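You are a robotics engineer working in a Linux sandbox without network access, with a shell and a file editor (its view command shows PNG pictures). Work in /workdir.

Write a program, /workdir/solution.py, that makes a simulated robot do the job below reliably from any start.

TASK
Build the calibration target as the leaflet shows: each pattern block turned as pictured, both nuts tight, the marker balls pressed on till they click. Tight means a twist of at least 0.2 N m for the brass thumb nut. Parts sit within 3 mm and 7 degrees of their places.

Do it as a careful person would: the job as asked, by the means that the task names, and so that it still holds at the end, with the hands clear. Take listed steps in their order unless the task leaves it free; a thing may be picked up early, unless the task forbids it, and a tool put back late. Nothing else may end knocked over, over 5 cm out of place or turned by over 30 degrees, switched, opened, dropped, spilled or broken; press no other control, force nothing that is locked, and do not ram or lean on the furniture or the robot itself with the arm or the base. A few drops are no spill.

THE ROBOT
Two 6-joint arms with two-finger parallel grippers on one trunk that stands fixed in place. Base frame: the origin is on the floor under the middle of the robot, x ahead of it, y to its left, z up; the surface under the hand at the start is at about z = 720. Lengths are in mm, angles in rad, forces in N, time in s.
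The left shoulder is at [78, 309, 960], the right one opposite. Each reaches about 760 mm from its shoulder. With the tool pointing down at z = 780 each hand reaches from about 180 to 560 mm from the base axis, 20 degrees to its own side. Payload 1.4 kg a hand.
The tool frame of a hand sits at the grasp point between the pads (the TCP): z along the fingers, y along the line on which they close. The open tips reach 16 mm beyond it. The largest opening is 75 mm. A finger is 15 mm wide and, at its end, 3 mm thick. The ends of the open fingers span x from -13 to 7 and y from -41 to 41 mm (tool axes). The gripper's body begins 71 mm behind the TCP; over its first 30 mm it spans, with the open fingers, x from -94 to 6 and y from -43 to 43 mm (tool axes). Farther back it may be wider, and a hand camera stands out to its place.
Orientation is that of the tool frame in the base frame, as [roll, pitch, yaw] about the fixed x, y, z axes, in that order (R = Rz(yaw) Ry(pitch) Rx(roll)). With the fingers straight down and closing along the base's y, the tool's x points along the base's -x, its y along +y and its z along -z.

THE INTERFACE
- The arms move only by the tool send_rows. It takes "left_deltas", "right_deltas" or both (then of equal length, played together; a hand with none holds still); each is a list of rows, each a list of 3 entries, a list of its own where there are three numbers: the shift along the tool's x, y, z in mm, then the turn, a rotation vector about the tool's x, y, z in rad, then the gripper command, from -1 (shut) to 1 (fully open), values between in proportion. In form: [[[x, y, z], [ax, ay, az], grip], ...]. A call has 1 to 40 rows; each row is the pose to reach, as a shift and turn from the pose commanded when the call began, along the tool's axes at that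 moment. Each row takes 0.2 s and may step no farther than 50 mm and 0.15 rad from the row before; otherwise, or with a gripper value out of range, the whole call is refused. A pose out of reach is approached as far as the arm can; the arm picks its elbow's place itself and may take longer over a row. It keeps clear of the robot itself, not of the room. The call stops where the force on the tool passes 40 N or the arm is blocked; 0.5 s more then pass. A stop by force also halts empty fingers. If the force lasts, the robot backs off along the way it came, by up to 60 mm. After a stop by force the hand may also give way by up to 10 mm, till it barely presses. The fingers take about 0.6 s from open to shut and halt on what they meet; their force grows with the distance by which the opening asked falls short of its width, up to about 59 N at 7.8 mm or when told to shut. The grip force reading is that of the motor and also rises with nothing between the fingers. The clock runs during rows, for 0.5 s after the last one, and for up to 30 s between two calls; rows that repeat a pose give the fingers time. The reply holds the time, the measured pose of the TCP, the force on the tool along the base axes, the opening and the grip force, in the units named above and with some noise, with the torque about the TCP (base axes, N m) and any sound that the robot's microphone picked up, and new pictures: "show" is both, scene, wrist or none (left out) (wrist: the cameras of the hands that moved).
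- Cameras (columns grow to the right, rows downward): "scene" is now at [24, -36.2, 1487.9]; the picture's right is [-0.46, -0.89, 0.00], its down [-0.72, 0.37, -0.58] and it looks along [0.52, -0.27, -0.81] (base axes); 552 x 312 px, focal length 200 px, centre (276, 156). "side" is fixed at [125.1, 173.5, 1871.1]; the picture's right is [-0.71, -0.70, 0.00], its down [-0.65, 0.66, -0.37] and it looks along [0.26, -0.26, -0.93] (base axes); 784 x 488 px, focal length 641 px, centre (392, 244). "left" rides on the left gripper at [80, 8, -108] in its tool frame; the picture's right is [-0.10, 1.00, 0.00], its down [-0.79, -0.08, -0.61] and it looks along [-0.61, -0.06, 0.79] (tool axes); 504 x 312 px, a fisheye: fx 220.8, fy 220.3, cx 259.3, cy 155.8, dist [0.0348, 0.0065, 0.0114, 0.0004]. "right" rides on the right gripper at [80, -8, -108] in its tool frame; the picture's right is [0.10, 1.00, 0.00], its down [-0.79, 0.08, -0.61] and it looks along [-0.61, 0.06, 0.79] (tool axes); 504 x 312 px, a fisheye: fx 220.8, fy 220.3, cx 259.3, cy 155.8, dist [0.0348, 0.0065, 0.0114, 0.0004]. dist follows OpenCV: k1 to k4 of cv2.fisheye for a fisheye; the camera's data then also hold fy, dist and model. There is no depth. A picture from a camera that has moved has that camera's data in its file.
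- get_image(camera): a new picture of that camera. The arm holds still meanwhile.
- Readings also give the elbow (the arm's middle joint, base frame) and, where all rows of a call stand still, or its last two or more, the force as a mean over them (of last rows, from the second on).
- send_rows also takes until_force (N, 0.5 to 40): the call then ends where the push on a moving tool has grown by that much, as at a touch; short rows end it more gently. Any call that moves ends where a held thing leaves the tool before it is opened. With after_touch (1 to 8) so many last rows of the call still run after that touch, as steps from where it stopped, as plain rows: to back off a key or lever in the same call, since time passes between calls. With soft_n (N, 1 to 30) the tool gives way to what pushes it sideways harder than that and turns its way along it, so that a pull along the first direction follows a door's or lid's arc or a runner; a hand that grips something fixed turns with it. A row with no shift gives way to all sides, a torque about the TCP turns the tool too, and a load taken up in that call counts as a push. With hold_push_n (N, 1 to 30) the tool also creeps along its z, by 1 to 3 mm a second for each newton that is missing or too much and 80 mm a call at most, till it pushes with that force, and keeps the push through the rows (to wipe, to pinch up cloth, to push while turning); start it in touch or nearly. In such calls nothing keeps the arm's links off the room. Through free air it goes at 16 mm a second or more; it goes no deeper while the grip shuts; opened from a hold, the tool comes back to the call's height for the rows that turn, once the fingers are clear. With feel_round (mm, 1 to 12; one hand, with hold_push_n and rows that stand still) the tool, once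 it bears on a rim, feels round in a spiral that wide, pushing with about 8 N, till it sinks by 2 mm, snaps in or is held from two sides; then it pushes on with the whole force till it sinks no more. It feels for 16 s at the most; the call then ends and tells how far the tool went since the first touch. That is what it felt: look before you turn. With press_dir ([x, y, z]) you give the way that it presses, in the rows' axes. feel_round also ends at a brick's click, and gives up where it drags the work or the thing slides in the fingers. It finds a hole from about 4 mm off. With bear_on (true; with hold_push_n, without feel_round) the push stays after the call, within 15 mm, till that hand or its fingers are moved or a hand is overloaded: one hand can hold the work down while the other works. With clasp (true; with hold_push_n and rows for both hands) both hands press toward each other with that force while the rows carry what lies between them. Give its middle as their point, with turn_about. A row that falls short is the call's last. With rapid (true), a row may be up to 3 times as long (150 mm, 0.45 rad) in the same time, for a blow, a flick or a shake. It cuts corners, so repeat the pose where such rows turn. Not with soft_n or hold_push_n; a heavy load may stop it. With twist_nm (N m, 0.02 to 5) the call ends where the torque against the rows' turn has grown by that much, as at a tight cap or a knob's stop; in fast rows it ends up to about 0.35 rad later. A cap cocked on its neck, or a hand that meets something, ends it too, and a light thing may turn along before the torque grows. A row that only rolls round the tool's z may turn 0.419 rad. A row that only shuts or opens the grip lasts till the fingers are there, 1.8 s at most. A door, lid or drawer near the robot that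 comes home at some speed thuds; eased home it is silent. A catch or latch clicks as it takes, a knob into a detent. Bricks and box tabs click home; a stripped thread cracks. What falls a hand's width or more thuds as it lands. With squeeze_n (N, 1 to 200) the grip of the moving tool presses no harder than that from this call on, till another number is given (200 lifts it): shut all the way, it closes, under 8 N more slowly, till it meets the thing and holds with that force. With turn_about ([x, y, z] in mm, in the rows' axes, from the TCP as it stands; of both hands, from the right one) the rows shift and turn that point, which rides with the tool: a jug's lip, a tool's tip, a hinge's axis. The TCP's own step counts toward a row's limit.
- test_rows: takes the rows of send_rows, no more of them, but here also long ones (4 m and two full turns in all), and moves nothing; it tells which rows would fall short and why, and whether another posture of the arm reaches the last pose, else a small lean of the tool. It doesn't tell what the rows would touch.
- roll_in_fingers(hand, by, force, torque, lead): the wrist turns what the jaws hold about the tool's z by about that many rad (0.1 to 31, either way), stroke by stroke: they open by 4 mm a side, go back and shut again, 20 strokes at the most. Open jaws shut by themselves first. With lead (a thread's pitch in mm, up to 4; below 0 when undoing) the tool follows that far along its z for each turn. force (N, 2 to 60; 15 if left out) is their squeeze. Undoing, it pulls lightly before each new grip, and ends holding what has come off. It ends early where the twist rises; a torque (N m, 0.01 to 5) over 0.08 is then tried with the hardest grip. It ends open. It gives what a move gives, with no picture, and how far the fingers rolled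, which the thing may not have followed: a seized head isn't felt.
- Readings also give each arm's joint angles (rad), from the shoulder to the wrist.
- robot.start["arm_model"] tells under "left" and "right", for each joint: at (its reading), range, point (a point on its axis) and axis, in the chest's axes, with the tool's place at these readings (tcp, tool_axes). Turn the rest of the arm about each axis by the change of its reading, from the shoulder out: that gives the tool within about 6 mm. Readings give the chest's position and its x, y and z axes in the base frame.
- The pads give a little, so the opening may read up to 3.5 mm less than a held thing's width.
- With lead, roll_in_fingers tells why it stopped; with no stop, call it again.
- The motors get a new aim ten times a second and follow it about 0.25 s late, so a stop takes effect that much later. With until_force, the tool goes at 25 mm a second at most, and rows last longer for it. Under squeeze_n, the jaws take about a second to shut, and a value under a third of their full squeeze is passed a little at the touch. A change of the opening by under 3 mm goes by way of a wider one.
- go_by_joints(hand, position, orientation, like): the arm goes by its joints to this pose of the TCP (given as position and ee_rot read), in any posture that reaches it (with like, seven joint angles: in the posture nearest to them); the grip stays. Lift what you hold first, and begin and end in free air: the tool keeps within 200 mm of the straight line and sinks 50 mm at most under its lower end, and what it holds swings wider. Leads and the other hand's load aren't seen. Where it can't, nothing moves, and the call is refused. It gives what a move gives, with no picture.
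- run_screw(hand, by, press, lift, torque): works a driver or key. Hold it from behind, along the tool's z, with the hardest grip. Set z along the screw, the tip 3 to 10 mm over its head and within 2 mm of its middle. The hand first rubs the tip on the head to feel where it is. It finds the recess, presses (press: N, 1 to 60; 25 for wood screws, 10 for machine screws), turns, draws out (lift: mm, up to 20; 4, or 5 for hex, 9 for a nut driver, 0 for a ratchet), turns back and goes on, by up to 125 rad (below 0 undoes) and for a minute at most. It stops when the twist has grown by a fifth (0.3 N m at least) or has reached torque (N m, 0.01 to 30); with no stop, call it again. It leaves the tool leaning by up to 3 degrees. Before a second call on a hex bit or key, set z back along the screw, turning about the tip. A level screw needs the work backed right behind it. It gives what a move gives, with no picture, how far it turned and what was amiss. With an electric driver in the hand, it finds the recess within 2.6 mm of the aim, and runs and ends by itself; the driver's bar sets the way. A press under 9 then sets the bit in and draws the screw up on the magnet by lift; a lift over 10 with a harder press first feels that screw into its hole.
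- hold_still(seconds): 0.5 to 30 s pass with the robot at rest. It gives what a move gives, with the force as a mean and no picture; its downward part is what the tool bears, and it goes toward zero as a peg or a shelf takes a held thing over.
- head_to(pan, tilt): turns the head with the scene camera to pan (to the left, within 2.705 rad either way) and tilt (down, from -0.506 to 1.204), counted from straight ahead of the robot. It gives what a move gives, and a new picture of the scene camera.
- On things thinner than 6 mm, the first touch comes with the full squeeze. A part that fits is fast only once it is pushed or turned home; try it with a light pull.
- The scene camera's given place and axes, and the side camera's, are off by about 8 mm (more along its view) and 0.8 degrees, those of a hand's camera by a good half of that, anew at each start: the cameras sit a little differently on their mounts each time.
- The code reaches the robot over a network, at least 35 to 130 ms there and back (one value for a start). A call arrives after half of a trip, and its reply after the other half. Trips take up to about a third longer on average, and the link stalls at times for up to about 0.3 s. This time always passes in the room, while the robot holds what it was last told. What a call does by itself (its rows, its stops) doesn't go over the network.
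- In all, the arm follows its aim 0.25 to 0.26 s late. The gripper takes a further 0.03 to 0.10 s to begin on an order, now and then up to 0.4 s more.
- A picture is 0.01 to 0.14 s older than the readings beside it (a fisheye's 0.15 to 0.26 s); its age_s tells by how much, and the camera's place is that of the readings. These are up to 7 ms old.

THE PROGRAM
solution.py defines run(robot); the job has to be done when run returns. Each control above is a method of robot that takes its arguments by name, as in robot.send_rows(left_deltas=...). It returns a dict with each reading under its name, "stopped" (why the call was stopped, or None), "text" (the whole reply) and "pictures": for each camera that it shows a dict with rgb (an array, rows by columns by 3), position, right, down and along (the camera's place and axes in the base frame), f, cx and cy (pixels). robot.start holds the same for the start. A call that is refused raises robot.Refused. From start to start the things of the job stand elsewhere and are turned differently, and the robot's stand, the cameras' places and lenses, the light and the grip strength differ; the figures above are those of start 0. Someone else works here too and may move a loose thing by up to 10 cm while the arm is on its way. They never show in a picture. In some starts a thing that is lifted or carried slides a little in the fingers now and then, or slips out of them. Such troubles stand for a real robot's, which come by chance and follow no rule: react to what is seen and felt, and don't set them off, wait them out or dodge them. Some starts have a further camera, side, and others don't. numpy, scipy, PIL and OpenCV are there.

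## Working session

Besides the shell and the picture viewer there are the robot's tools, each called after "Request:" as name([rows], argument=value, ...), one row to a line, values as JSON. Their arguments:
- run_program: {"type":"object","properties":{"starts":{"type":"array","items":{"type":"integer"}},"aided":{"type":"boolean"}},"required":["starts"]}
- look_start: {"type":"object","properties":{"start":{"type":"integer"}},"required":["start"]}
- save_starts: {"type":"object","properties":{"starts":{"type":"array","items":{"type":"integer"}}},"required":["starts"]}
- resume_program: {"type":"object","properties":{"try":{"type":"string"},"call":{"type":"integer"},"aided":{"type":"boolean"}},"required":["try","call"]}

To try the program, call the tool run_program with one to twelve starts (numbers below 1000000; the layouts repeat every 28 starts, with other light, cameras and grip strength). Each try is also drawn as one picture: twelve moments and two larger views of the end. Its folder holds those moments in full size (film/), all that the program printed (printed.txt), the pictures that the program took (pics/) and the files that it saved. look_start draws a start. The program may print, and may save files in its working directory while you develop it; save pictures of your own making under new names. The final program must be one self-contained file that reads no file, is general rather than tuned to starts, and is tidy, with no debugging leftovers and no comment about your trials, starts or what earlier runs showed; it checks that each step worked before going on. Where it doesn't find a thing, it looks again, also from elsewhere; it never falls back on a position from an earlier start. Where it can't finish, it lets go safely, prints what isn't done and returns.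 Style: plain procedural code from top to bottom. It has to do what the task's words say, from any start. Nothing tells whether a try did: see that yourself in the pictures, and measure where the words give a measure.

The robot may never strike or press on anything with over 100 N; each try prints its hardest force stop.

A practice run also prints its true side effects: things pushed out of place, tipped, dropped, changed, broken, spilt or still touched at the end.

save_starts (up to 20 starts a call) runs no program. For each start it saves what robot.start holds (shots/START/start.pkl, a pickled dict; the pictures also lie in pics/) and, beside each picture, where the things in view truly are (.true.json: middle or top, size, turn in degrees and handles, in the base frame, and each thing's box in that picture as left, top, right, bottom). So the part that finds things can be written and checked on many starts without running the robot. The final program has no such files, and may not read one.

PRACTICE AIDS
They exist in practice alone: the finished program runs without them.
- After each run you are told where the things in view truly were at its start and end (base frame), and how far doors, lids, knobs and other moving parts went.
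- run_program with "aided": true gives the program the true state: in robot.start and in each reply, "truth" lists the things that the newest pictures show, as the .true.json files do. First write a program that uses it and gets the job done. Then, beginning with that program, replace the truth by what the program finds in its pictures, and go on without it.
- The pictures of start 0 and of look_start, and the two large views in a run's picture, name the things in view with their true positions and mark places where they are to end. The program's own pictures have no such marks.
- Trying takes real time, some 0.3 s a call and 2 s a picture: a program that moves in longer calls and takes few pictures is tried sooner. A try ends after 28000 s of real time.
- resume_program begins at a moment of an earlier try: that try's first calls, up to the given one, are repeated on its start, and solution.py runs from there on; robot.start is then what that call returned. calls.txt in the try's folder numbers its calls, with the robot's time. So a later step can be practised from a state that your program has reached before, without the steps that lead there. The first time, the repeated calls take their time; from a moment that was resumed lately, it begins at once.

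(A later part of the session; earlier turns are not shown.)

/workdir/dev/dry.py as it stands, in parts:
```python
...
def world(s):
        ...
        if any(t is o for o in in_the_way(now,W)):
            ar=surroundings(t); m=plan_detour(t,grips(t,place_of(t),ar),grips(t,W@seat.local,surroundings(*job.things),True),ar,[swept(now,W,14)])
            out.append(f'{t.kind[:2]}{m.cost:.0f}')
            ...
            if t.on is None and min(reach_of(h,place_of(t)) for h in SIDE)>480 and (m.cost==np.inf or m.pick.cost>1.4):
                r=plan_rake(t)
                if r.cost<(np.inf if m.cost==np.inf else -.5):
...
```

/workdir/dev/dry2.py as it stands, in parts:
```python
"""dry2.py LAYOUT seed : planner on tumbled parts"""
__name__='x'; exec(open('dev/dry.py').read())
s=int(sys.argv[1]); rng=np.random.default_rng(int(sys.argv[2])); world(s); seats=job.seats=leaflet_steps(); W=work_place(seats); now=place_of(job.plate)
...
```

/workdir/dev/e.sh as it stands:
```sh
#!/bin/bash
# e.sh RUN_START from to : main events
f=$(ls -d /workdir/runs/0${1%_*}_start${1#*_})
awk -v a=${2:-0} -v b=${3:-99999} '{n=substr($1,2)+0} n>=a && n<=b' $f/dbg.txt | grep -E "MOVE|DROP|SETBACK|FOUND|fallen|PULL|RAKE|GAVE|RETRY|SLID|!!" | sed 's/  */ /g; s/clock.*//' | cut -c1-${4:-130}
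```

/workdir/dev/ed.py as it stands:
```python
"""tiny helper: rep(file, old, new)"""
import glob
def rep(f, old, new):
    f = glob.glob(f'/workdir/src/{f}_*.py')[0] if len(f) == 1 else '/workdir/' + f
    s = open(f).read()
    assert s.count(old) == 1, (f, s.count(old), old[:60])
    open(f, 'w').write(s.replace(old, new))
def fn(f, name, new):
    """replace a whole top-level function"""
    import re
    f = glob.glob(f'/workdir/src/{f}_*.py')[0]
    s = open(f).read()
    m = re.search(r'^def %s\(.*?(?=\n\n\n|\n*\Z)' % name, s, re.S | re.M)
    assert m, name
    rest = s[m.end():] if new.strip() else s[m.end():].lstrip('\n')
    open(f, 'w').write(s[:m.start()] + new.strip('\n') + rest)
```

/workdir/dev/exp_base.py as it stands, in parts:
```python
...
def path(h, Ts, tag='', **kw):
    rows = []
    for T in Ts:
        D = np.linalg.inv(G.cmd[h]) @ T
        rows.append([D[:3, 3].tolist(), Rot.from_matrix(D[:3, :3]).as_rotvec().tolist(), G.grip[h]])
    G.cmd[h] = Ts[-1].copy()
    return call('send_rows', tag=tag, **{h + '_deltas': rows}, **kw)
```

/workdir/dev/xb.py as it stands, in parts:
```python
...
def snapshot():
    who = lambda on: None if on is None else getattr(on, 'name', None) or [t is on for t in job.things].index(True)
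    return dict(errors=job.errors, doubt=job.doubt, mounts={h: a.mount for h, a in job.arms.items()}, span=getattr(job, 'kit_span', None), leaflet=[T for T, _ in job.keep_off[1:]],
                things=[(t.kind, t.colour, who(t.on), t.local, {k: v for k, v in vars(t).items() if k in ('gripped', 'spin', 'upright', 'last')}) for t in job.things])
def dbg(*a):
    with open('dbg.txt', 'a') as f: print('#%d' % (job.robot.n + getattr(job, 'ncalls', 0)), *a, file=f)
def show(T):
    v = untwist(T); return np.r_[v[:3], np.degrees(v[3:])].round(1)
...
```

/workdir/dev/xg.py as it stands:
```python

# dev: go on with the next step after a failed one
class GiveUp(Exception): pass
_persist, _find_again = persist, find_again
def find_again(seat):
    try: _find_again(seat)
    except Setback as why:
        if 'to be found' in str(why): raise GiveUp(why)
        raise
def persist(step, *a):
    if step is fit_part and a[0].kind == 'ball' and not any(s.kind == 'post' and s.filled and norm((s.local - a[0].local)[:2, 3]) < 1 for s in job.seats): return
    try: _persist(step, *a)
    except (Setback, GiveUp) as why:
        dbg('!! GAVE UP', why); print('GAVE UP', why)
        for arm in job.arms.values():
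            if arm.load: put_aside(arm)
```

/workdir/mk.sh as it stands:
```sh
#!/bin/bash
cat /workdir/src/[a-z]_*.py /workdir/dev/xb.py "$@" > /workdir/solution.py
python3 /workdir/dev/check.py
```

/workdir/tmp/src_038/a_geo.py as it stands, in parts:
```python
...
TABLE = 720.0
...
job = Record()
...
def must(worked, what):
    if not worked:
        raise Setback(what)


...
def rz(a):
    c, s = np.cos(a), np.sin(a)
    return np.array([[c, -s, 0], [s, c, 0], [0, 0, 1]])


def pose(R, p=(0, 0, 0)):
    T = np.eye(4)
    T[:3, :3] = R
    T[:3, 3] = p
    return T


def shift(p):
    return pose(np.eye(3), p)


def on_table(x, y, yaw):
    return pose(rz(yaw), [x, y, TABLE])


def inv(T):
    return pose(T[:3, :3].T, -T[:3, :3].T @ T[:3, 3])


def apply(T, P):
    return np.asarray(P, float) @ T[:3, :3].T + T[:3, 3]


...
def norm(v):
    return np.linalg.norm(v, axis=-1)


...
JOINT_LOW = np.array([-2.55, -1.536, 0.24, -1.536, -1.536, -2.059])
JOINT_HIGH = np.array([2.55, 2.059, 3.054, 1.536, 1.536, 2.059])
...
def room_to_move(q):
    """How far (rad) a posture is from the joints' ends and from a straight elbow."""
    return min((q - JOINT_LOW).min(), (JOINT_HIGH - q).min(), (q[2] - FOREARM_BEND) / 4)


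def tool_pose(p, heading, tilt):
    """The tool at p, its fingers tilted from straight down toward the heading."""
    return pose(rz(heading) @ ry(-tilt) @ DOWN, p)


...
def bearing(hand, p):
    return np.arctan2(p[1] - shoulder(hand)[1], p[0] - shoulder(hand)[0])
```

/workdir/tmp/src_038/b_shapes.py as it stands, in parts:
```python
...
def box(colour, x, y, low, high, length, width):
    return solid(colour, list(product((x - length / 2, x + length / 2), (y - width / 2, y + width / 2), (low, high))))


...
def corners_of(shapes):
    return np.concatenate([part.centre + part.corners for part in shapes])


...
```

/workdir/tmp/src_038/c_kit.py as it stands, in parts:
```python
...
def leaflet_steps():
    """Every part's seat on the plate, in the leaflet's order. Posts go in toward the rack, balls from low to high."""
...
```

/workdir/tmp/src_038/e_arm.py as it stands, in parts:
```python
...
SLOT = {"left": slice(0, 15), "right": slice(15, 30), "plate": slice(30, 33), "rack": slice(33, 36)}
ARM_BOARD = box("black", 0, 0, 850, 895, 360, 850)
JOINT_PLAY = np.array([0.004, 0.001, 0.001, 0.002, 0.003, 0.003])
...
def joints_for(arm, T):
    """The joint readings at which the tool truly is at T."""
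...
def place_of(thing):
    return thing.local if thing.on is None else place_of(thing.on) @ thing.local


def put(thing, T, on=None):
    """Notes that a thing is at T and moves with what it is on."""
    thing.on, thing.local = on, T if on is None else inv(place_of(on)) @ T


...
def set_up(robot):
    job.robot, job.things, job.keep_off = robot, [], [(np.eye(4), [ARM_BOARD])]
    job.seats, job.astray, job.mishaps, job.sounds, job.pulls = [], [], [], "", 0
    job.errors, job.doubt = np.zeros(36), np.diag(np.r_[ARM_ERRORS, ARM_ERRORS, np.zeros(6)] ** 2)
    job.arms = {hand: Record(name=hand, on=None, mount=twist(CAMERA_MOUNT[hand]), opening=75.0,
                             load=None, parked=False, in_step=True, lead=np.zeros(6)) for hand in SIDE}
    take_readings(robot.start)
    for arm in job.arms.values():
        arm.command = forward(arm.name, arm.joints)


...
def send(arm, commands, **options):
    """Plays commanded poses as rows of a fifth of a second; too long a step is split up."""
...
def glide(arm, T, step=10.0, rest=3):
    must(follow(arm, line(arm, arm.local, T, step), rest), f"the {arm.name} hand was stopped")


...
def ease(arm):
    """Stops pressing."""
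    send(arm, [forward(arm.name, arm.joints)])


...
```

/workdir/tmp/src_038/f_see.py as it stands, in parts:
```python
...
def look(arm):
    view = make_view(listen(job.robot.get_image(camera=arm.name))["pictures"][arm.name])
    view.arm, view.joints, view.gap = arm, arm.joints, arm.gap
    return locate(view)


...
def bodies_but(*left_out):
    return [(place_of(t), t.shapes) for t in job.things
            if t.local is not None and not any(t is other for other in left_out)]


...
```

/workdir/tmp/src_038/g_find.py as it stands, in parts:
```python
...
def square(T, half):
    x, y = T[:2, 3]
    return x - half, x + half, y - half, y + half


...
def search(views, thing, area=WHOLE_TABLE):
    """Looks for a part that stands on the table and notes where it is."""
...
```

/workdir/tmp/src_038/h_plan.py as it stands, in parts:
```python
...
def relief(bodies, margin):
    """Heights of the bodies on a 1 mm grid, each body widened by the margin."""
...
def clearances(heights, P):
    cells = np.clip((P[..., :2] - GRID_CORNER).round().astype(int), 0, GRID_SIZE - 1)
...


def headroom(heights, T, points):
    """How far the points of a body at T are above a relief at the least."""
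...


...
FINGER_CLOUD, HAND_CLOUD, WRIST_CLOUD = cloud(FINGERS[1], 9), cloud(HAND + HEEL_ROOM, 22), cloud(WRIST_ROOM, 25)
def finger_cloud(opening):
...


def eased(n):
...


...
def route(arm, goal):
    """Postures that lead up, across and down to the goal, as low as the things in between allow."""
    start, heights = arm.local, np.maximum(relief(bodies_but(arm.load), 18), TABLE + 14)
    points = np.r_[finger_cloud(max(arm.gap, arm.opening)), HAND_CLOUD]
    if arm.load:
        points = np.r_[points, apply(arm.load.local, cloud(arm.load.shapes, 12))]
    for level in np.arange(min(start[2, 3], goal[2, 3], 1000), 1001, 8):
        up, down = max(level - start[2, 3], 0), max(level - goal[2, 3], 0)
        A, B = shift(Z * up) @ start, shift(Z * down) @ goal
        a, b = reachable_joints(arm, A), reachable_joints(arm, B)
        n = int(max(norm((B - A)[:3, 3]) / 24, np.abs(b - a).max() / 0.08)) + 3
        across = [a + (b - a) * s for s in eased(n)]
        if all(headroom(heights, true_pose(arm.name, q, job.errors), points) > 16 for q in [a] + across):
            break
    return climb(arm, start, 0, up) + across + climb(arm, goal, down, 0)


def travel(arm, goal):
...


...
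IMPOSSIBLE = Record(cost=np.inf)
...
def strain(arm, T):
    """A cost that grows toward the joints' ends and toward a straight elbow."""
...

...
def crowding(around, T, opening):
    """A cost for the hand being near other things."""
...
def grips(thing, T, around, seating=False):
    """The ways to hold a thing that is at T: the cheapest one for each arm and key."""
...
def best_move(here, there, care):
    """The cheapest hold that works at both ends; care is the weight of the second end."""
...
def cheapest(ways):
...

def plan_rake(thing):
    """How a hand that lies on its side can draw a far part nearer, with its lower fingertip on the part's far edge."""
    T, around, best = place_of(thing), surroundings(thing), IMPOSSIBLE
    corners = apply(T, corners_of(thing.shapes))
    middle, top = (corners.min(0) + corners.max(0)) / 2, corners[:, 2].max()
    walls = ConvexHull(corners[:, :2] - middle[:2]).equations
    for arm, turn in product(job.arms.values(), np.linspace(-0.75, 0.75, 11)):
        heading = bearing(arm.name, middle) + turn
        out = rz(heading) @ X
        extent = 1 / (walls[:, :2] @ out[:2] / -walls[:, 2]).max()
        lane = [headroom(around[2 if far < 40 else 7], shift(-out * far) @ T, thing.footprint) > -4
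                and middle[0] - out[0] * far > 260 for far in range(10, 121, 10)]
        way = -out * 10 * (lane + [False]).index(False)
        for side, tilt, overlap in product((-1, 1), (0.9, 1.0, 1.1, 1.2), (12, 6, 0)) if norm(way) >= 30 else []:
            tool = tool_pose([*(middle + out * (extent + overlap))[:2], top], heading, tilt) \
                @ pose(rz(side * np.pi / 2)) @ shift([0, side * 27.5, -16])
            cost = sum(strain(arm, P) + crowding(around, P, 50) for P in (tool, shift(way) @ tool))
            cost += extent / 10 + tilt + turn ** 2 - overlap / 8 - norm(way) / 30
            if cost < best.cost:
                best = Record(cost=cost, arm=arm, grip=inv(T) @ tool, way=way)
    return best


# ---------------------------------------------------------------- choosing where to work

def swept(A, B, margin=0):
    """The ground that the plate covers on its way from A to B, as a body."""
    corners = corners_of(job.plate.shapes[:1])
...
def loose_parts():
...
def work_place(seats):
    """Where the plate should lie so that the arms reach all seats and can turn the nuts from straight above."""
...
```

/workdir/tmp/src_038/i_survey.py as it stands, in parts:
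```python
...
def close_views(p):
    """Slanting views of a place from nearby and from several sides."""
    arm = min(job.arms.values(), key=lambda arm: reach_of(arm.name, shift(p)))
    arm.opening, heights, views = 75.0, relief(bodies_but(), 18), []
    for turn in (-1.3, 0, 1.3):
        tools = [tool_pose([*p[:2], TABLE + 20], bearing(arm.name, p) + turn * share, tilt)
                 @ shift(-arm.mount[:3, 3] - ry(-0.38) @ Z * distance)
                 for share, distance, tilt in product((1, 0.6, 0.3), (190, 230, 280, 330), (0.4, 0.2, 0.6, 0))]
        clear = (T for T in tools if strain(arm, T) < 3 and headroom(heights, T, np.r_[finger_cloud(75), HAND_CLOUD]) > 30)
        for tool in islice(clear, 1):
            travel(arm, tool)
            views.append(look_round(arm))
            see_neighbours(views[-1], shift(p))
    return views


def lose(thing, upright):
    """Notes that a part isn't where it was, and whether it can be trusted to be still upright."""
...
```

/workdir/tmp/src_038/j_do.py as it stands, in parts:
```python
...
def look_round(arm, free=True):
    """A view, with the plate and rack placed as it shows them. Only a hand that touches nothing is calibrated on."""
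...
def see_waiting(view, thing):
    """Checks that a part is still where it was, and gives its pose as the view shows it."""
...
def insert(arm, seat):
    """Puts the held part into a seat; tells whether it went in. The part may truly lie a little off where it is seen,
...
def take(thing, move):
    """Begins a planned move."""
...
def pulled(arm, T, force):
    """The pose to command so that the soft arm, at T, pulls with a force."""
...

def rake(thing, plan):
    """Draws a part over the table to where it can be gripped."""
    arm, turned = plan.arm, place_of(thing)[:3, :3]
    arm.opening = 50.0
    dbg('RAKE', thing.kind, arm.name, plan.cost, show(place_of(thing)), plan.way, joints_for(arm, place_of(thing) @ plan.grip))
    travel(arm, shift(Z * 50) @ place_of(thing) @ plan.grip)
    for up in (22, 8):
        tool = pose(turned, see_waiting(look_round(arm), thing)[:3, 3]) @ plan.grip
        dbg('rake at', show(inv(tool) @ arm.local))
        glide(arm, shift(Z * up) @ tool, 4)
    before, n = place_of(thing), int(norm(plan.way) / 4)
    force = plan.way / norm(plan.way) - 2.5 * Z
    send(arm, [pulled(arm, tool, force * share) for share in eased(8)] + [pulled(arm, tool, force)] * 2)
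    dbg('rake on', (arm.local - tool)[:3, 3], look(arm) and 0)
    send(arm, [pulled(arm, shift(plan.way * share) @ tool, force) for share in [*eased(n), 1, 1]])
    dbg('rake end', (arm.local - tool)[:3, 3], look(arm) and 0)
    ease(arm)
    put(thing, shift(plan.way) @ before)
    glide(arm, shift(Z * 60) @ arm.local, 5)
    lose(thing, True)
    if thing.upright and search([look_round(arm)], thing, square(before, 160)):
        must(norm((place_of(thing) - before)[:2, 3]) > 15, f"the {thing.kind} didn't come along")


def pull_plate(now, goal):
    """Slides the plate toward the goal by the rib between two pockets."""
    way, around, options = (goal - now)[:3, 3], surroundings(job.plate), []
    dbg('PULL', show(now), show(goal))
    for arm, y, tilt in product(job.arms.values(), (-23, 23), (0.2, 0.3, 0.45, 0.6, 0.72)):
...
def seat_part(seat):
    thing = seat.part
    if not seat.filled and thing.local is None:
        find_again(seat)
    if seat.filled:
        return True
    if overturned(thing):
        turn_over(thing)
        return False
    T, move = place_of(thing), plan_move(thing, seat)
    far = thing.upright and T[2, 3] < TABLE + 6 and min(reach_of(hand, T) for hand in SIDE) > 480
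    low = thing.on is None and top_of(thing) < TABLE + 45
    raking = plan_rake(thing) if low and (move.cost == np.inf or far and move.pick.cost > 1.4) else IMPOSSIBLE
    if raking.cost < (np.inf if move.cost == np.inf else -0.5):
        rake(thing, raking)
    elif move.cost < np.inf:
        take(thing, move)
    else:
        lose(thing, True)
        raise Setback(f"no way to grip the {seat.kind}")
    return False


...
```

View /workdir/tmp/v.png

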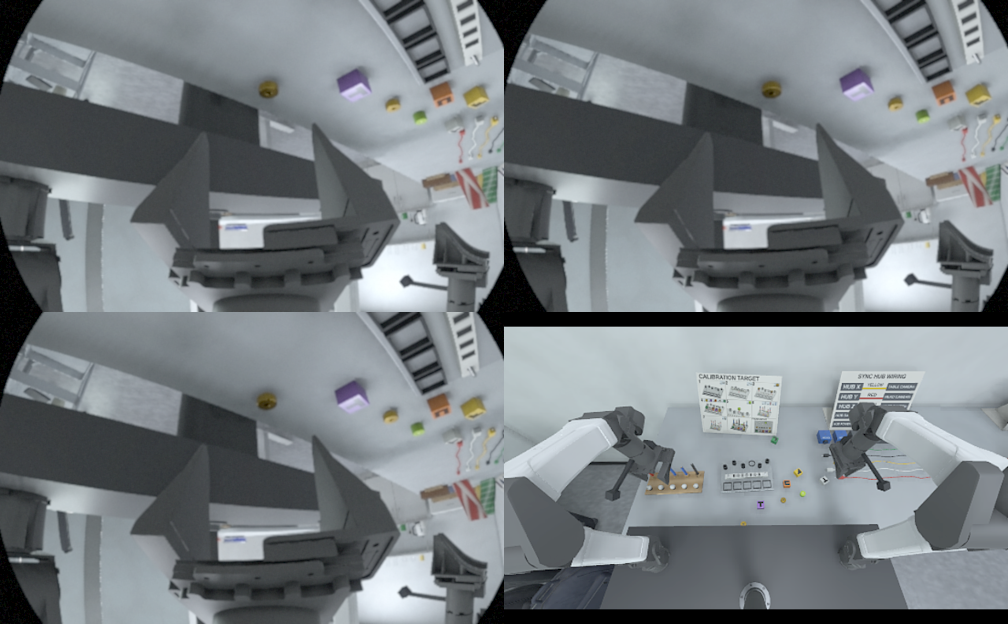

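```bash
cd /workdir && export OMP_NUM_THREADS=1 OPENBLAS_NUM_THREADS=1 && python3 - <<'E'
import sys; sys.path.insert(0,'dev')
from ed import *
rep('e','ARM_BOARD = box("black", 0, 0, 850, 895, 360, 850)','ARM_BOARD = [(np.eye(4), [box("black", 0, 0, 850, 895, 360, 850)])]')
rep('e','robot, [], [(np.eye(4), [ARM_BOARD])]','robot, [], []')
rep('h','relief(bodies_but(arm.load), 18)','relief(bodies_but(arm.load) + ARM_BOARD, 18)')
rep('i','relief(bodies_but(), 18)','relief(bodies_but() + ARM_BOARD, 18)')
fn('h','surroundings','''
def surroundings(*left_out, overhead=ARM_BOARD):
    return {margin: relief(bodies_but(*left_out) + overhead, margin) for margin in (2, 7, 15)}
''')
fn('h','plan_rake','''
def plan_rake(thing):
    """How a hand that lies on its side can draw a part nearer, or out from under the board that carries the arms,
    with its lower fingertip on the part's far edge."""
    T, around, best = place_of(thing), surroundings(thing, overhead=[]), IMPOSSIBLE
    corners, board = apply(T, corners_of(thing.shapes)), relief(ARM_BOARD, 8)
    middle, top = (corners.min(0) + corners.max(0)) / 2, corners[:, 2].max()
    walls = ConvexHull(corners[:, :2] - middle[:2]).equations
    for arm, turn in product(job.arms.values(), np.linspace(-0.75, 0.75, 11)):
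        heading = bearing(arm.name, middle) + turn if middle[0] > 260 else np.pi + 1.4 * turn
        out = rz(heading) @ X
        extent = 1 / (walls[:, :2] @ out[:2] / -walls[:, 2]).max()
        lane = [headroom(around[2 if far < 40 else 7], shift(-out * far) @ T, thing.footprint) > -4
                and middle[0] - out[0] * far > min(middle[0], 260) for far in range(10, 121, 10)]
        way = -out * 10 * (lane + [False]).index(False)
        for side, tilt, overlap in product((-1, 1), (0.9, 1.0, 1.1, 1.2), (12, 6, 0)) if norm(way) >= 30 else []:
            tool = tool_pose([*(middle + out * (extent + overlap))[:2], top], heading, tilt) \\
                @ pose(rz(side * np.pi / 2)) @ shift([0, side * 27.5, -16])
            hand = apply(tool, np.r_[finger_cloud(50), HAND_CLOUD])
            if clearances(board, np.r_[hand[hand[:, 2] > TABLE + 70], hand + way]).min() < 0:
                continue
            cost = sum(strain(arm, P) + crowding(around, P, 50) for P in (tool, shift(way) @ tool))
            cost += extent / 10 + tilt + turn ** 2 - overlap / 8 - norm(way) / 30
            if cost < best.cost:
                best = Record(cost=cost, arm=arm, grip=inv(T) @ tool, way=way)
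    return best
''')
fn('j','rake','''
def rake(thing, plan):
    """Draws a part over the table to where it can be gripped. The hand comes and leaves over the end of that way."""
    arm, turned = plan.arm, place_of(thing)[:3, :3]
    arm.opening, entry = 50.0, shift(plan.way + Z * 50) @ place_of(thing) @ plan.grip
    dbg('RAKE', thing.kind, arm.name, plan.cost, show(place_of(thing)), plan.way, joints_for(arm, place_of(thing) @ plan.grip))
    travel(arm, entry)
    try:
        glide(arm, shift(-plan.way) @ entry)
        for up in (22, 8):
            tool = pose(turned, see_waiting(look_round(arm), thing)[:3, 3]) @ plan.grip
            dbg('rake at', show(inv(tool) @ arm.local))
            glide(arm, shift(Z * up) @ tool, 4)
        before, n = place_of(thing), int(norm(plan.way) / 4)
        force = plan.way / norm(plan.way) - 2.5 * Z
        send(arm, [pulled(arm, tool, force * share) for share in eased(8)] + [pulled(arm, tool, force)] * 2)
        dbg('rake on', (arm.local - tool)[:3, 3], look(arm) and 0)
        send(arm, [pulled(arm, shift(plan.way * share) @ tool, force) for share in [*eased(n), 1, 1]])
        dbg('rake end', (arm.local - tool)[:3, 3], look(arm) and 0)
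        ease(arm)
        put(thing, shift(plan.way) @ before)
        glide(arm, shift(Z * 30) @ arm.local, 5, rest=0)
    finally:
        glide(arm, entry, 5)
    lose(thing, True)
    if thing.upright and search([look_round(arm)], thing, square(before, 160)):
        must(norm((place_of(thing) - before)[:2, 3]) > 15, f"the {thing.kind} didn't come along")
''')
E
sed -i 's/job.keep_off\[1:\]/job.keep_off/' dev/xb.py; grep -n "keep_off" dev/*.py | cut -c1-170
cat > dev/dry3.py <<'E'
"""dry3.py kind : grips and rakes near the robot's board"""
__name__='x'; exec(open('dev/dry.py').read())
world(2); seats=job.seats=leaflet_steps(); put(job.plate,work_place(seats))
for kind in sys.argv[1:]:
  seat=next(s for s in seats if s.kind==kind); t=seat.part
  for o in loose_parts(): o.local=None
  for x in (160,180,200,220,240):
    out=[kind,x]
    for y in (-480,-400,-300,-200,-100,0,100):
        put(t,on_table(x,y,.1+y/1000*(kind!='bar')*3)); c=cheapest(grips(t,place_of(t),surroundings(t)))
        if c<np.inf: out.append(f'g{c:.1f}'); continue
        r=plan_rake(t); out.append('--' if r.cost==np.inf else f'{r.arm.name[0]}{r.cost:.1f}({r.way[0]:.0f},{r.way[1]:.0f},t{np.arccos(-(place_of(t)@r.grip)[2,2]):.1f},{room_to_move(joints_for(r.arm,shift(Z*50+r.way)@place_of(t)@r.grip)):.2f})')
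    print(*out,flush=True)
E
./mk.sh; (python3 dev/dry3.py nut bar > tmp/dry_a.txt 2>&1 & python3 dev/dry3.py block > tmp/dry_b.txt 2>&1; wait); cat tmp/dry_a.txt tmp/dry_b.txt
```

```text
dev/dry.py:5:    job.keep_off.append((P@leaflets[s%28],LEAFLET))
dev/lib.py:77:    if first: job.first_plate = first[0]; job.keep_off.append(((s.get('leaflet') or [first[0] @ leaflets[int(run.split('_')[1]) % 28]])[0], LEAFLET))
dev/xb.py:26:    return dict(errors=job.errors, doubt=job.doubt, mounts={h: a.mount for h, a in job.arms.items()}, span=getattr(job, 'kit_span', None), leaflet=[T for T, 
dev/xr.py:13:    job.keep_off.append(((s.get('leaflet') or [[x['state']['things'][0][3] for x in L[1:] if x['state']['things']][0] @ pickle.load(open('/workdir/tmp/leafle
unused ['finger_shapes', 'os', 'sys']
arity surroundings line 1382
attributes never set {'default_rng', 'uniform', 'keep', 'choice'}
nut 160 g0.2 -- -- -- -- -- --
nut 180 g0.1 -- -- -- -- -- --
nut 200 g0.1 -- -- -- -- -- --
nut 220 g0.1 g1.0 g1.0 g1.0 g1.0 g1.1 g1.0
nut 240 g0.1 g0.1 g0.1 g0.1 g0.1 g0.1 g0.1
bar 160 g1.0 -- -- -- -- -- --
bar 180 g0.8 -- -- -- -- -- --
bar 200 g0.8 -- -- -- -- -- --
bar 220 g0.3 g0.9 g1.0 g1.1 g1.2 g0.9 g0.9
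bar 240 g0.1 g0.1 g0.2 g0.3 g0.3 g0.1 g0.1
block 160 g0.5 -- -- -- -- -- --
block 180 g0.5 -- -- -- -- -- --
block 200 g0.1 -- -- -- -- -- --
block 220 g0.1 g1.0 g1.0 g1.0 l-0.1(80,89,t1.2,0.27) -- r-0.3(80,-89,t1.2,0.27)
block 240 g0.1 g0.5 g0.8 g0.5 g0.1 g0.1 g0.3
```

```bash
cd /workdir && export OMP_NUM_THREADS=1 OPENBLAS_NUM_THREADS=1 && cat > tmp/t.py <<'E'
__name__='x'; exec(open('dev/dry.py').read())
world(2); seats=job.seats=leaflet_steps(); put(job.plate,work_place(seats)); print(show(place_of(job.plate)),show(place_of(job.rack)))
for o in loose_parts(): o.local=None
around=surroundings(overhead=[]); arm=job.arms['right']
for y in (-300,-150,0):
  for tilt in (.5,.7,.9,1.1):
    out=[y,tilt]
    for turn in (-1.05,-.7,-.35,0,.5):
      h=np.pi+turn; o=rz(h)@X; best=None; s=''
      for side in (-1,1):
        tool=tool_pose([190+o[0]*18,y+o[1]*18,735],h,tilt)@pose(rz(side*np.pi/2))@shift([0,side*27.5,-16])
        hand=apply(tool,np.r_[finger_cloud(50),HAND_CLOUD]); q=joints_for(arm,tool); r=np.minimum(q-JOINT_LOW,JOINT_HIGH-q)
        s+=f"{'' if strain(arm,tool)<9 else 'q%d'%(r.argmin()+1)}{'' if crowding(around,tool,50)<9 else 'C'}{'' if crowding(around,shift(-o*50)@tool,50)<9 else 'c'}:{hand[hand[:,2]>790,0].min():.0f} "
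      out.append('| '+s)
    print(*out)
E
python3 tmp/t.py
```

```text
[425.  15. 720.   0.   0.   0.] [393.6 375.9 720.    0.    0.    1.9]
-300 0.5 | q6:78 :100  | :87 :121  | :108 :134  | :133 :133  | :137 :98 
-300 0.7 | :87 :112  | :101 :140  | :125 :144  | :143 :143  | :146 :113 
-300 0.9 | :96 :124  | :115 :157  | :143 :152  | :151 :151  | :153 :130 
-300 1.1 | :105 :134  | :129 :166  | :154 :160  | :155 :155  | :163 :146 
-150 0.5 | q6:78 :100  | q6:87 :121  | q6:108 :134  | q6:133 :133  | :137 :98 
-150 0.7 | q6:87 :112  | q6:101 :140  | q6:125 :144  | :143 :143  | :146 :113 
-150 0.9 | q6:96 :124  | q6:115 :157  | q6:143 :152  | :151 :151  | :153 :130 
-150 1.1 | q6:105 :134  | q6:129 :166  | :154 :160  | :155 :155  | :163 :146 
0 0.5 | q6:78 :100  | q6:87 :121  | q6:108 :134  | q6:133 :133  | :137 :98 
0 0.7 | q6:87 :112  | q6:101 :140  | q6:125 :144  | q6:143 :143  | :146 :113 
0 0.9 | q6:96 :124  | q6:115 :157  | q6:143 :152  | q6:151 :151  | q4:153 q4:130 
0 1.1 | q6:105 :134  | q6:129 :166  | q6:154 :160  | :155 q4:155  | q4:163 q4:146 
```

```bash
cd /workdir && export OMP_NUM_THREADS=1 OPENBLAS_NUM_THREADS=1 && python3 - <<'E'
import sys; sys.path.insert(0,'dev')
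from ed import *
rep('h','''        heading = bearing(arm.name, middle) + turn if middle[0] > 260 else np.pi + 1.4 * turn
''','''        heading, opening = (bearing(arm.name, middle) + turn, 50.0) if middle[0] > 260 else (np.pi + turn, 16.0)
''')
rep('h','shift([0, side * 27.5, -16])','shift([0, side * (opening / 2 + 2.5), -16])')
rep('h','np.r_[finger_cloud(50), HAND_CLOUD])','np.r_[finger_cloud(opening), HAND_CLOUD])')
rep('h','TABLE + 70], hand + way]','TABLE + 90], hand + way]')
rep('h','crowding(around, P, 50)','crowding(around, P, opening)')
rep('h','grip=inv(T) @ tool, way=way)','grip=inv(T) @ tool, way=way, opening=opening)')
rep('j','arm.opening, entry = 50.0, ','arm.opening, entry = plan.opening, ')
rep('j','''        glide(arm, shift(-plan.way) @ entry)
        for up in (22, 8):''','''        for up in (30, 20, 8):''')
E
./mk.sh; (python3 dev/dry3.py nut bar > tmp/dry_a.txt 2>&1 & python3 dev/dry3.py block > tmp/dry_b.txt 2>&1; wait); cat tmp/dry_a.txt tmp/dry_b.txt | grep -v " 240"
```

```text
unused ['finger_shapes', 'os', 'sys']
arity surroundings line 1382
attributes never set {'uniform', 'default_rng', 'keep', 'choice'}
nut 160 g0.2 -- -- -- -- -- --
nut 180 g0.1 r-2.5(115,35,t1.0,-0.02) r-1.5(119,-18,t0.9,0.02) r-2.5(115,-35,t1.0,-0.02) r-1.3(108,-52,t0.9,0.15) l-1.2(108,52,t0.9,0.14) l-1.3(108,52,t0.9,0.15)
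nut 200 g0.1 r-3.0(115,35,t0.9,0.03) r-2.9(120,-0,t0.9,-0.01) r-3.0(108,-52,t0.9,0.08) r-2.7(108,-52,t0.9,0.12) l-2.6(108,52,t0.9,0.09) l-2.7(108,52,t0.9,0.12)
nut 220 g0.1 g1.0 g1.0 g1.0 g1.0 g1.1 g1.0
bar 160 g1.0 -- -- -- -- -- --
bar 180 g0.8 r-2.6(115,35,t1.0,-0.02) r-2.4(119,18,t0.9,0.03) r-2.5(115,-35,t1.0,-0.02) r-1.2(115,-35,t0.9,0.04) l-1.2(108,52,t0.9,0.14) l-2.1(115,35,t0.9,0.06)
bar 200 g0.8 r-3.0(115,35,t0.9,0.02) r-2.9(120,-0,t0.9,-0.01) r-3.0(115,-35,t0.9,0.03) r-2.7(108,-52,t0.9,0.12) l-2.6(108,52,t0.9,0.09) l-2.8(108,52,t0.9,0.12)
bar 220 g0.3 g0.9 g1.0 g1.1 g1.2 g0.9 g0.9
block 160 g0.5 -- -- -- -- -- --
block 180 g0.5 r-0.7(108,52,t1.0,-0.01) -- r-0.7(108,-52,t1.0,-0.01) r-0.5(108,-52,t1.0,0.02) l-0.2(108,52,t1.0,0.01) l-0.6(108,52,t1.0,0.02)
block 200 g0.1 r-2.6(108,52,t0.9,0.07) r-2.3(108,52,t0.9,0.00) r-2.6(108,-52,t0.9,0.07) r-2.6(108,-52,t0.9,0.11) l-2.4(108,52,t0.9,0.09) l-2.4(108,52,t0.9,0.10)
block 220 g0.1 g1.0 g1.0 g1.0 r-2.4(99,-68,t0.9,0.15) l-1.9(91,62,t0.9,0.24) l-2.2(99,68,t0.9,0.15)
```

```bash
cd /workdir && export OMP_NUM_THREADS=1 OPENBLAS_NUM_THREADS=1 && python3 - <<'E'
import sys; sys.path.insert(0,'dev')
from ed import *
rep('h','relief(ARM_BOARD, 8)','relief(ARM_BOARD, 3)')
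rep('h','''            cost += extent / 10 + tilt + turn ** 2 - overlap / 8 - norm(way) / 30
''','''            cost += min(strain(arm, shift(way + Z * 50) @ tool), 1.5) / 2
            cost += extent / 10 + tilt + turn ** 2 - overlap / 8 - norm(way) / 30
''')
E
cat > dev/x20.py <<'E'

# dev: shove parts under the robot's board, to practise getting them back
PATIENCE = 5
_seat_part = seat_part
def seat_part(seat):
    thing = seat.part; stage = getattr(thing, 'hidden', 0); thing.hidden = stage + 1
    if stage == 0 and thing.local is not None:
        around = surroundings(thing); here = grips(thing, place_of(thing), around); H = relief(bodies_but(thing), 30); moves = []
        rng = np.random.default_rng(int(job.reply['clock'])); want = rng.uniform(-330, 120)
        for y, yaw in product(range(-340, 141, 40), (0, .25, -.25)):
            goal = Record(on=None, local=on_table(248, y, yaw))
            if headroom(H, goal.local, thing.footprint) > -.5:
                m = best_move(here, grips(thing, goal.local, around), 1); moves.append((m.cost + abs(y - want) / 200, Record(**vars(m), goal=goal)))
        if moves and min(c for c, m in moves) < np.inf:
            take(thing, min(moves, key=lambda m: m[0])[1]); return False
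    if stage == 1 and thing.local is not None and thing.on is None and thing.local[0, 3] < 260:
        real = thing.local; put(thing, shift(-X * 70) @ real); plan = plan_rake(thing); put(thing, real)
        if plan.cost < np.inf:
            arm, tool, back = plan.arm, real @ plan.grip, -plan.way * 76 / plan.way[0]; arm.opening = 16.
            travel(arm, shift(Z * 40) @ tool); look_round(arm); glide(arm, shift(Z * 8) @ tool, 4); force = back / norm(back) - 2.5 * Z
            send(arm, [pulled(arm, tool, force * s) for s in eased(8)] + [pulled(arm, shift(back * s) @ tool, force) for s in [*eased(20), 1, 1]])
            ease(arm); glide(arm, shift(back + Z * 22) @ tool, 4); glide(arm, shift(Z * 40) @ tool); dbg('!! SHOVED', thing.kind, back)
    return _seat_part(seat)
def fit_part(seat):
    return seat.kind in ('post', 'ball') or seat.colour in ('orange', 'purple', 'yellow') or seat_part(seat)
CAP = 800
E
./mk.sh; (python3 dev/dry3.py nut block | grep " 1[68]0" > tmp/dry_a.txt 2>&1 & python3 dev/dry.py 9 > tmp/dry_b.txt 2>&1; wait); cat tmp/dry_a.txt tmp/dry_b.txt
```

```text
unused ['finger_shapes', 'os', 'sys']
arity surroundings line 1382
attributes never set {'default_rng', 'choice', 'keep', 'uniform'}
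nut 160 g0.2 r1.2(108,52,t1.1,-0.04) -- r1.2(108,-52,t1.1,-0.04) -- -- --
nut 180 g0.1 r-2.2(120,-0,t0.9,0.01) r-1.6(119,-18,t0.9,0.03) r-2.1(108,-52,t0.9,0.13) r-1.9(108,-52,t0.9,0.17) l-1.8(108,52,t0.9,0.16) l-1.9(108,52,t0.9,0.17)
block 160 g0.5 -- -- -- -- -- --
block 180 g0.5 r-0.9(108,52,t0.9,0.10) r-0.2(108,52,t0.9,0.03) r-0.9(108,-52,t0.9,0.10) r-1.0(108,-52,t0.9,0.14) l-0.8(108,52,t0.9,0.13) l-1.0(108,52,t0.9,0.14)
9: 638,20->425,0 bl0 bl0 | RAKEnut(-0.5,120,t1.2,q[-0.1  1.5  0.7 -0.3  0.5  1.8]) nu41> bl33> RAKEblock(-2.4,120,t1.1,q[ 0.   1.3  1.1 -0.4 -0.1 -1.6]) bl33> RAKElevel(-2.8,120,t1.1,q[ 0.2  1.3  1.1 -0.4  0.1  1.6]) po41 ba41 49
```

```bash
cd /workdir && python3 - <<'E'
import sys; sys.path.insert(0,'dev')
from ed import *
rep('j','else -0.5):','else -0.4):')
E
./mk.sh dev/x20.py dev/xg.py
```

```text
unused ['finger_shapes', 'os', 'sys']
arity surroundings line 1382
attributes never set {'default_rng', 'keep', 'choice', 'uniform'}
```

Request:
run_program(starts=[254,245,243])

```text
start 254: the program ran to its end; ended at 955 s after 426 calls; force stops 0; side effects: none; picture: runs/040_start254/film.png
truly, at the start (base frame, mm): green pattern block middle [647.0, -115.0, 732.0], turned 152.0 degrees; white pattern block middle [394.0, -336.0, 732.0], turned -59.0 degrees; orange pattern block middle [406.0, -103.0, 732.0], turned -64.0 degrees; purple pattern block middle [394.0, 190.0, 732.0], turned 160.0 degrees; yellow pattern block middle [440.0, -217.0, 732.0], turned -58.0 degrees; striped scale bar middle [393.0, 36.0, 727.0], turned -96.0 degrees; round bubble level middle [329.0, -224.0, 729.0], turned -160.0 degrees; blue marker post middle [426.0, 377.0, 773.0], turned 2.0 degrees; red marker post middle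 [422.0, 483.0, 761.0], turned 2.0 degrees; black marker post middle [429.0, 271.0, 786.0], turned 2.0 degrees; red marker post middle [424.0, 430.0, 761.0], turned 2.0 degrees; blue marker post middle [428.0, 324.0, 773.0], turned 2.0 degrees; brass thumb nut middle [299.0, -132.0, 728.0], turned -110.0 degrees; brass thumb nut middle [277.0, 12.0, 728.0], turned -134.0 degrees; marker ball middle [358.0, 481.0, 744.0], turned 2.0 degrees; marker ball middle [360.0, 428.0, 744.0], turned 2.0 degrees
truly, at the end (base frame, mm): green pattern block middle [207.0, -197.0, 732.0], turned -84.0 degrees; white pattern block middle [370.0, 79.0, 746.0], turned -86.0 degrees; orange pattern block middle [379.0, -163.0, 732.0], turned -59.0 degrees; purple pattern block middle [276.0, -38.0, 732.0], turned 2.0 degrees; yellow pattern block middle [440.0, -217.0, 732.0], turned -58.0 degrees; striped scale bar middle [424.0, 36.0, 741.0], turned 94.0 degrees; round bubble level middle [495.0, 12.0, 743.0], turned -36.0 degrees; blue marker post middle [426.0, 377.0, 773.0], turned 2.0 degrees; red marker post middle [422.0, 483.0, 761.0], turned 2.0 degrees; black marker post middle [429.0, 271.0, 786.0], turned 2.0 degrees; red marker post middle [424.0, 430.0, 761.0], turned 2.0 degrees; blue marker post middle [428.0, 324.0, 773.0], turned 2.0 degrees; brass thumb nut middle [429.0, -52.0, 761.0], turned -167.0 degrees; brass thumb nut middle [188.0, 59.0, 728.0], turned -162.0 degrees; marker ball middle [358.0, 481.0, 744.0], turned 2.0 degrees; marker ball middle [360.0, 428.0, 744.0], turned 2.0 degrees
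setback: the right hand was stopped
setback: the right arm was stopped
setback: the white bar has moved
setback: the right hand was stopped
setback: the left arm was stopped
setback: the left arm was stopped
setback: the left arm was stopped
setback: the right arm was stopped
GAVE UP too many setbacks
setback: a part has moved
setback: the right hand was stopped
setback: the left arm was stopped
setback: the right arm was stopped
setback: the left arm was stopped
setback: the green block has moved
GAVE UP too many setbacks
setback: the right hand was stopped
setback: the right arm was stopped
setback: the white block has moved
setback: the right hand was stopped
setback: the right arm was stopped

start 245: the program ran to its end; ended at 1442 s after 574 calls; force stops 0; side effects: cal green on the floor; cal bar on the floor; picture: runs/040_start245/film.png
truly, at the start (base frame, mm): green pattern block middle [451.0, -160.0, 732.0], turned 84.0 degrees; white pattern block middle [392.0, -106.0, 732.0], turned 74.0 degrees; orange pattern block middle [421.0, -220.0, 732.0], turned -26.0 degrees; purple pattern block middle [445.0, -482.0, 732.0], turned 73.0 degrees; yellow pattern block middle [549.0, -352.0, 732.0], turned -61.0 degrees; striped scale bar middle [311.0, -337.0, 727.0], turned -156.0 degrees; round bubble level middle [585.0, -462.0, 729.0], turned -168.0 degrees; blue marker post middle [463.0, 152.0, 773.0], turned 10.0 degrees; red marker post middle [445.0, 256.0, 761.0], turned 10.0 degrees; black marker post middle [481.0, 47.0, 786.0], turned 10.0 degrees; red marker post middle [454.0, 204.0, 761.0], turned 10.0 degrees; blue marker post middle [472.0, 99.0, 773.0], turned 10.0 degrees; brass thumb nut middle [616.0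, -352.0, 728.0], turned 75.0 degrees; brass thumb nut middle [379.0, -516.0, 728.0], turned -177.0 degrees; marker ball middle [382.0, 245.0, 744.0], turned 10.0 degrees; marker ball middle [391.0, 193.0, 744.0], turned 10.0 degrees
truly, at the end (base frame, mm): green pattern block middle [278.0, 85.0, 16.0], turned 90.0 degrees; white pattern block middle [182.0, -77.0, 58.0], turned 171.0 degrees; orange pattern block middle [483.0, -382.0, 732.0], turned -90.0 degrees; purple pattern block middle [445.0, -482.0, 732.0], turned 73.0 degrees; yellow pattern block middle [549.0, -352.0, 732.0], turned -61.0 degrees; striped scale bar middle [189.0, -89.0, 11.0], turned -94.0 degrees; round bubble level middle [235.0, 17.0, 729.0], turned -67.0 degrees; blue marker post middle [463.0, 152.0, 773.0], turned 10.0 degrees; red marker post middle [445.0, 256.0, 761.0], turned 10.0 degrees; black marker post middle [481.0, 47.0, 786.0], turned 10.0 degrees; red marker post middle [454.0, 204.0, 761.0], turned 10.0 degrees; blue marker post middle [472.0, 99.0, 773.0], turned 10.0 degrees; brass thumb nut middle [436.0, -262.0, 761.0], turned -118.0 degrees; brass thumb nut middle [247.0, 101.0, 728.0], turned -59.0 degrees; marker ball middle [382.0, 245.0, 744.0], turned 10.0 degrees; marker ball middle [391.0, 193.0, 744.0], turned 10.0 degrees
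setback: the right hand was stopped
setback: the right arm was stopped
setback: the white bar has moved
GAVE UP the white bar isn't to be found
setback: the left hand was stopped
setback: the right arm was stopped
setback: the right arm was stopped
setback: the right arm was stopped
setback: the left arm was stopped
GAVE UP too many setbacks
setback: the right hand was stopped
setback: the right arm was stopped
setback: the right hand was stopped
setback: the right arm was stopped
setback: the green block has moved
GAVE UP the green block isn't to be found
setback: the right hand was stopped
setback: the right arm was stopped
setback: the white block has moved
GAVE UP the white block isn't to be found
setback: the left hand was stopped
setback: the right arm was stopped
setback: the right arm was stopped
setback: the right arm was stopped
setback: the right arm was stopped
GAVE UP too many setbacks

start 243: the program ran to its end; ended at 1271 s after 532 calls; force stops 0; side effects: none; picture: runs/040_start243/film.png
truly, at the start (base frame, mm): green pattern block middle [490.0, -243.0, 732.0], turned -55.0 degrees; white pattern block middle [497.0, -478.0, 732.0], turned 116.0 degrees; orange pattern block middle [479.0, -344.0, 732.0], turned 108.0 degrees; purple pattern block middle [606.0, -355.0, 732.0], turned 73.0 degrees; yellow pattern block middle [404.0, -351.0, 732.0], turned 166.0 degrees; striped scale bar middle [416.0, 50.0, 727.0], turned -5.0 degrees; round bubble level middle [408.0, -92.0, 729.0], turned 33.0 degrees; blue marker post middle [504.0, 225.0, 773.0], turned -19.0 degrees; red marker post middle [539.0, 325.0, 761.0], turned -19.0 degrees; black marker post middle [469.0, 125.0, 786.0], turned -19.0 degrees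; red marker post middle [521.0, 275.0, 761.0], turned -19.0 degrees; blue marker post middle [487.0, 175.0, 773.0], turned -19.0 degrees; brass thumb nut middle [733.0, -443.0, 728.0], turned -118.0 degrees; brass thumb nut middle [716.0, -320.0, 728.0], turned -89.0 degrees; marker ball middle [478.0, 346.0, 744.0], turned -19.0 degrees; marker ball middle [461.0, 296.0, 744.0], turned -19.0 degrees
truly, at the end (base frame, mm): green pattern block middle [414.0, -99.0, 750.0], turned -151.0 degrees; white pattern block middle [583.0, -54.0, 746.0], turned -91.0 degrees; orange pattern block middle [479.0, -344.0, 732.0], turned 108.0 degrees; purple pattern block middle [604.0, -351.0, 732.0], turned 73.0 degrees; yellow pattern block middle [404.0, -351.0, 732.0], turned 166.0 degrees; striped scale bar middle [321.0, -131.0, 727.0], turned -107.0 degrees; round bubble level middle [410.0, -91.0, 729.0], turned 33.0 degrees; blue marker post middle [504.0, 225.0, 773.0], turned -19.0 degrees; red marker post middle [539.0, 325.0, 761.0], turned -19.0 degrees; black marker post middle [469.0, 125.0, 786.0], turned -19.0 degrees; red marker post middle [521.0, 275.0, 761.0], turned -19.0 degrees; blue marker post middle [487.0, 175.0, 773.0], turned -19.0 degrees; brass thumb nut middle [633.0, -12.0, 761.0], turned -89.0 degrees; brass thumb nut middle [633.0, -188.0, 761.0], turned -90.0 degrees; marker ball middle [478.0, 346.0, 744.0], turned -19.0 degrees; marker ball middle [461.0, 296.0, 744.0], turned -19.0 degrees
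setback: a part has moved
setback: a part has moved
setback: the green block has moved
setback: the green block has moved
setback: a part has moved
GAVE UP too many setbacks
setback: the white bar has moved
setback: the white bar has moved
setback: the white bar has moved
setback: the white bar lies otherwise than thought
setback: the bar didn't come along
GAVE UP too many setbacks
setback: the right hand was stopped
setback: the right arm was stopped
setback: the right hand was stopped
setback: the right arm was stopped
setback: the green block has moved
setback: the green block has moved
setback: the green block has moved
GAVE UP too many setbacks
GAVE UP the lime level isn't to be found
```

```bash
cd /workdir; grep -h "!! stopped\|!! .*reach" runs/040_start*/dbg.txt | sed 's/^#[0-9]* //; s/[0-9.]\+/N/g' | cut -c1-200 | sort | uniq -c | sort -rn | head -5; dev/e.sh 40_254 100 260 170 | grep -v "fallen\|SLID\|stopped in" | head -20; echo; dev/e.sh 40_243 0 140 130 | head -22
```

```text
     42 !! right hand out of reach, approached as far as the arm can: row N (row N: the arm would meet the robot's body; short by N mm and N rad)
     15 !! left hand out of reach, approached as far as the arm can: row N (row N: the arm would meet the robot's body; short by N mm and N rad)
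     10 !! left hand out of reach, approached as far as the arm can: row N (row N: the arm would meet the other arm; short by N mm and N rad)
      7 !! right hand out of reach, approached as far as the arm can: row N (row N: the arm would meet the other arm; short by N mm and N rad)
      1 !! stopped in row N (right hand): the arm was blocked; the commanded pose is now the measured one
#100 MOVE bar white right 0.21 tilt 16 [283. 151.2 180. ] -> [ 248. -220. 720.] 
#123 !! right hand out of reach, approached as far as the arm can: row 3 (row 3: the arm would meet the robot's body; short by 5.0 mm and 0.0 rad)
#124 SETBACK the right hand was stopped
#125 !! right hand out of reach, approached as far as the arm can: row 1 (row 1: the arm would meet the robot's body; short by 5.0 mm and 0.0 rad)
#126 MOVE bar white right 0.33 tilt 24 [ 246.6 -220.7 -180. ] -> [433.9 20.9 733.7] 
#127 !! right hand out of reach, approached as far as the arm can: row 1 (row 1: the arm would meet the robot's body; short by 3.0 mm and 0.0 rad)
#127 SETBACK the right arm was stopped
#129 MOVE bar white left 0.39 tilt 25 [ 246.6 -220.7 -180. ] -> [433.9 20.9 733.7] 
#132 SETBACK the white bar has moved
#133 MOVE bar white right 1.57 tilt 0 [ 223.5 -220.1 1.1] -> [ 360. -275.4 720. ] 
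#151 MOVE bar white right 0.28 tilt 24 [ 359. -275.4 89.7] -> [430.6 19. 732.9] 
#174 MOVE nut brass left 0.06 tilt 16 [285.4 -0.9 -0. ] -> [248. 20. 720.] 
#197 !! right hand out of reach, approached as far as the arm can: row 1 (row 1: the arm would meet the robot's body; short by 9.0 mm and 0.035 rad)
#198 !! right hand out of reach, approached as far as the arm can: row 1 (row 1: the arm would meet the robot's body; short by 9.0 mm and 0.0 rad)
#198 SETBACK the right hand was stopped
#199 !! right hand out of reach, approached as far as the arm can: row 1 (row 1: the arm would meet the robot's body; short by 5.0 mm and 0.017 rad)
#199 MOVE nut brass left 0.09 tilt 16 [246.3 20.9 -29.5] -> [427.2 110.7 748. ] 
#200 !! right hand out of reach, approached as far as the arm can: row 1 (row 1: the arm would meet the robot's body; short by 4.0 mm and 0.017 rad)
#201 !! left hand out of reach, approached as far as the arm can: row 9 (row 9: the arm would meet the other arm; short by 11.0 mm and 0.035 rad)
#202 SETBACK the left arm was stopped

#58 MOVE block green right 0.29 tilt 16 [ 481.1 -230. 33.5] -> [ 310. -347.6 720. ] 
#69 SETBACK a part has moved
#72 SETBACK a part has moved
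#80 MOVE bar white left 0.3 tilt 16 [400.1 36.1 82.8] -> [285. 27.4 720. ] 
#97 MOVE block green right 0.27 tilt 16 [ 408.5 -173.7 28.7] -> [335. 27.4 720. ] 
#116 MOVE block green left 0.17 tilt 16 [333.7 25.5 29.2] -> [335. 27.4 720. ] 
#119 SETBACK the green block has moved
#120 MOVE block green right 0.24 tilt 16 [340. -8.5 28.7] -> [360. 52.4 720. ] 
#123 SETBACK the green block has moved
#124 MOVE block green right 0.3 tilt 16 [336. 24.7 28.5] -> [360. 52.4 720. ] 
#126 SETBACK a part has moved
#127 !! GAVE UP too many setbacks
#127 MOVE bar white right 0.13 tilt 8 [274.7 43.9 1. ] -> [ 248. -220. 720.] 
```

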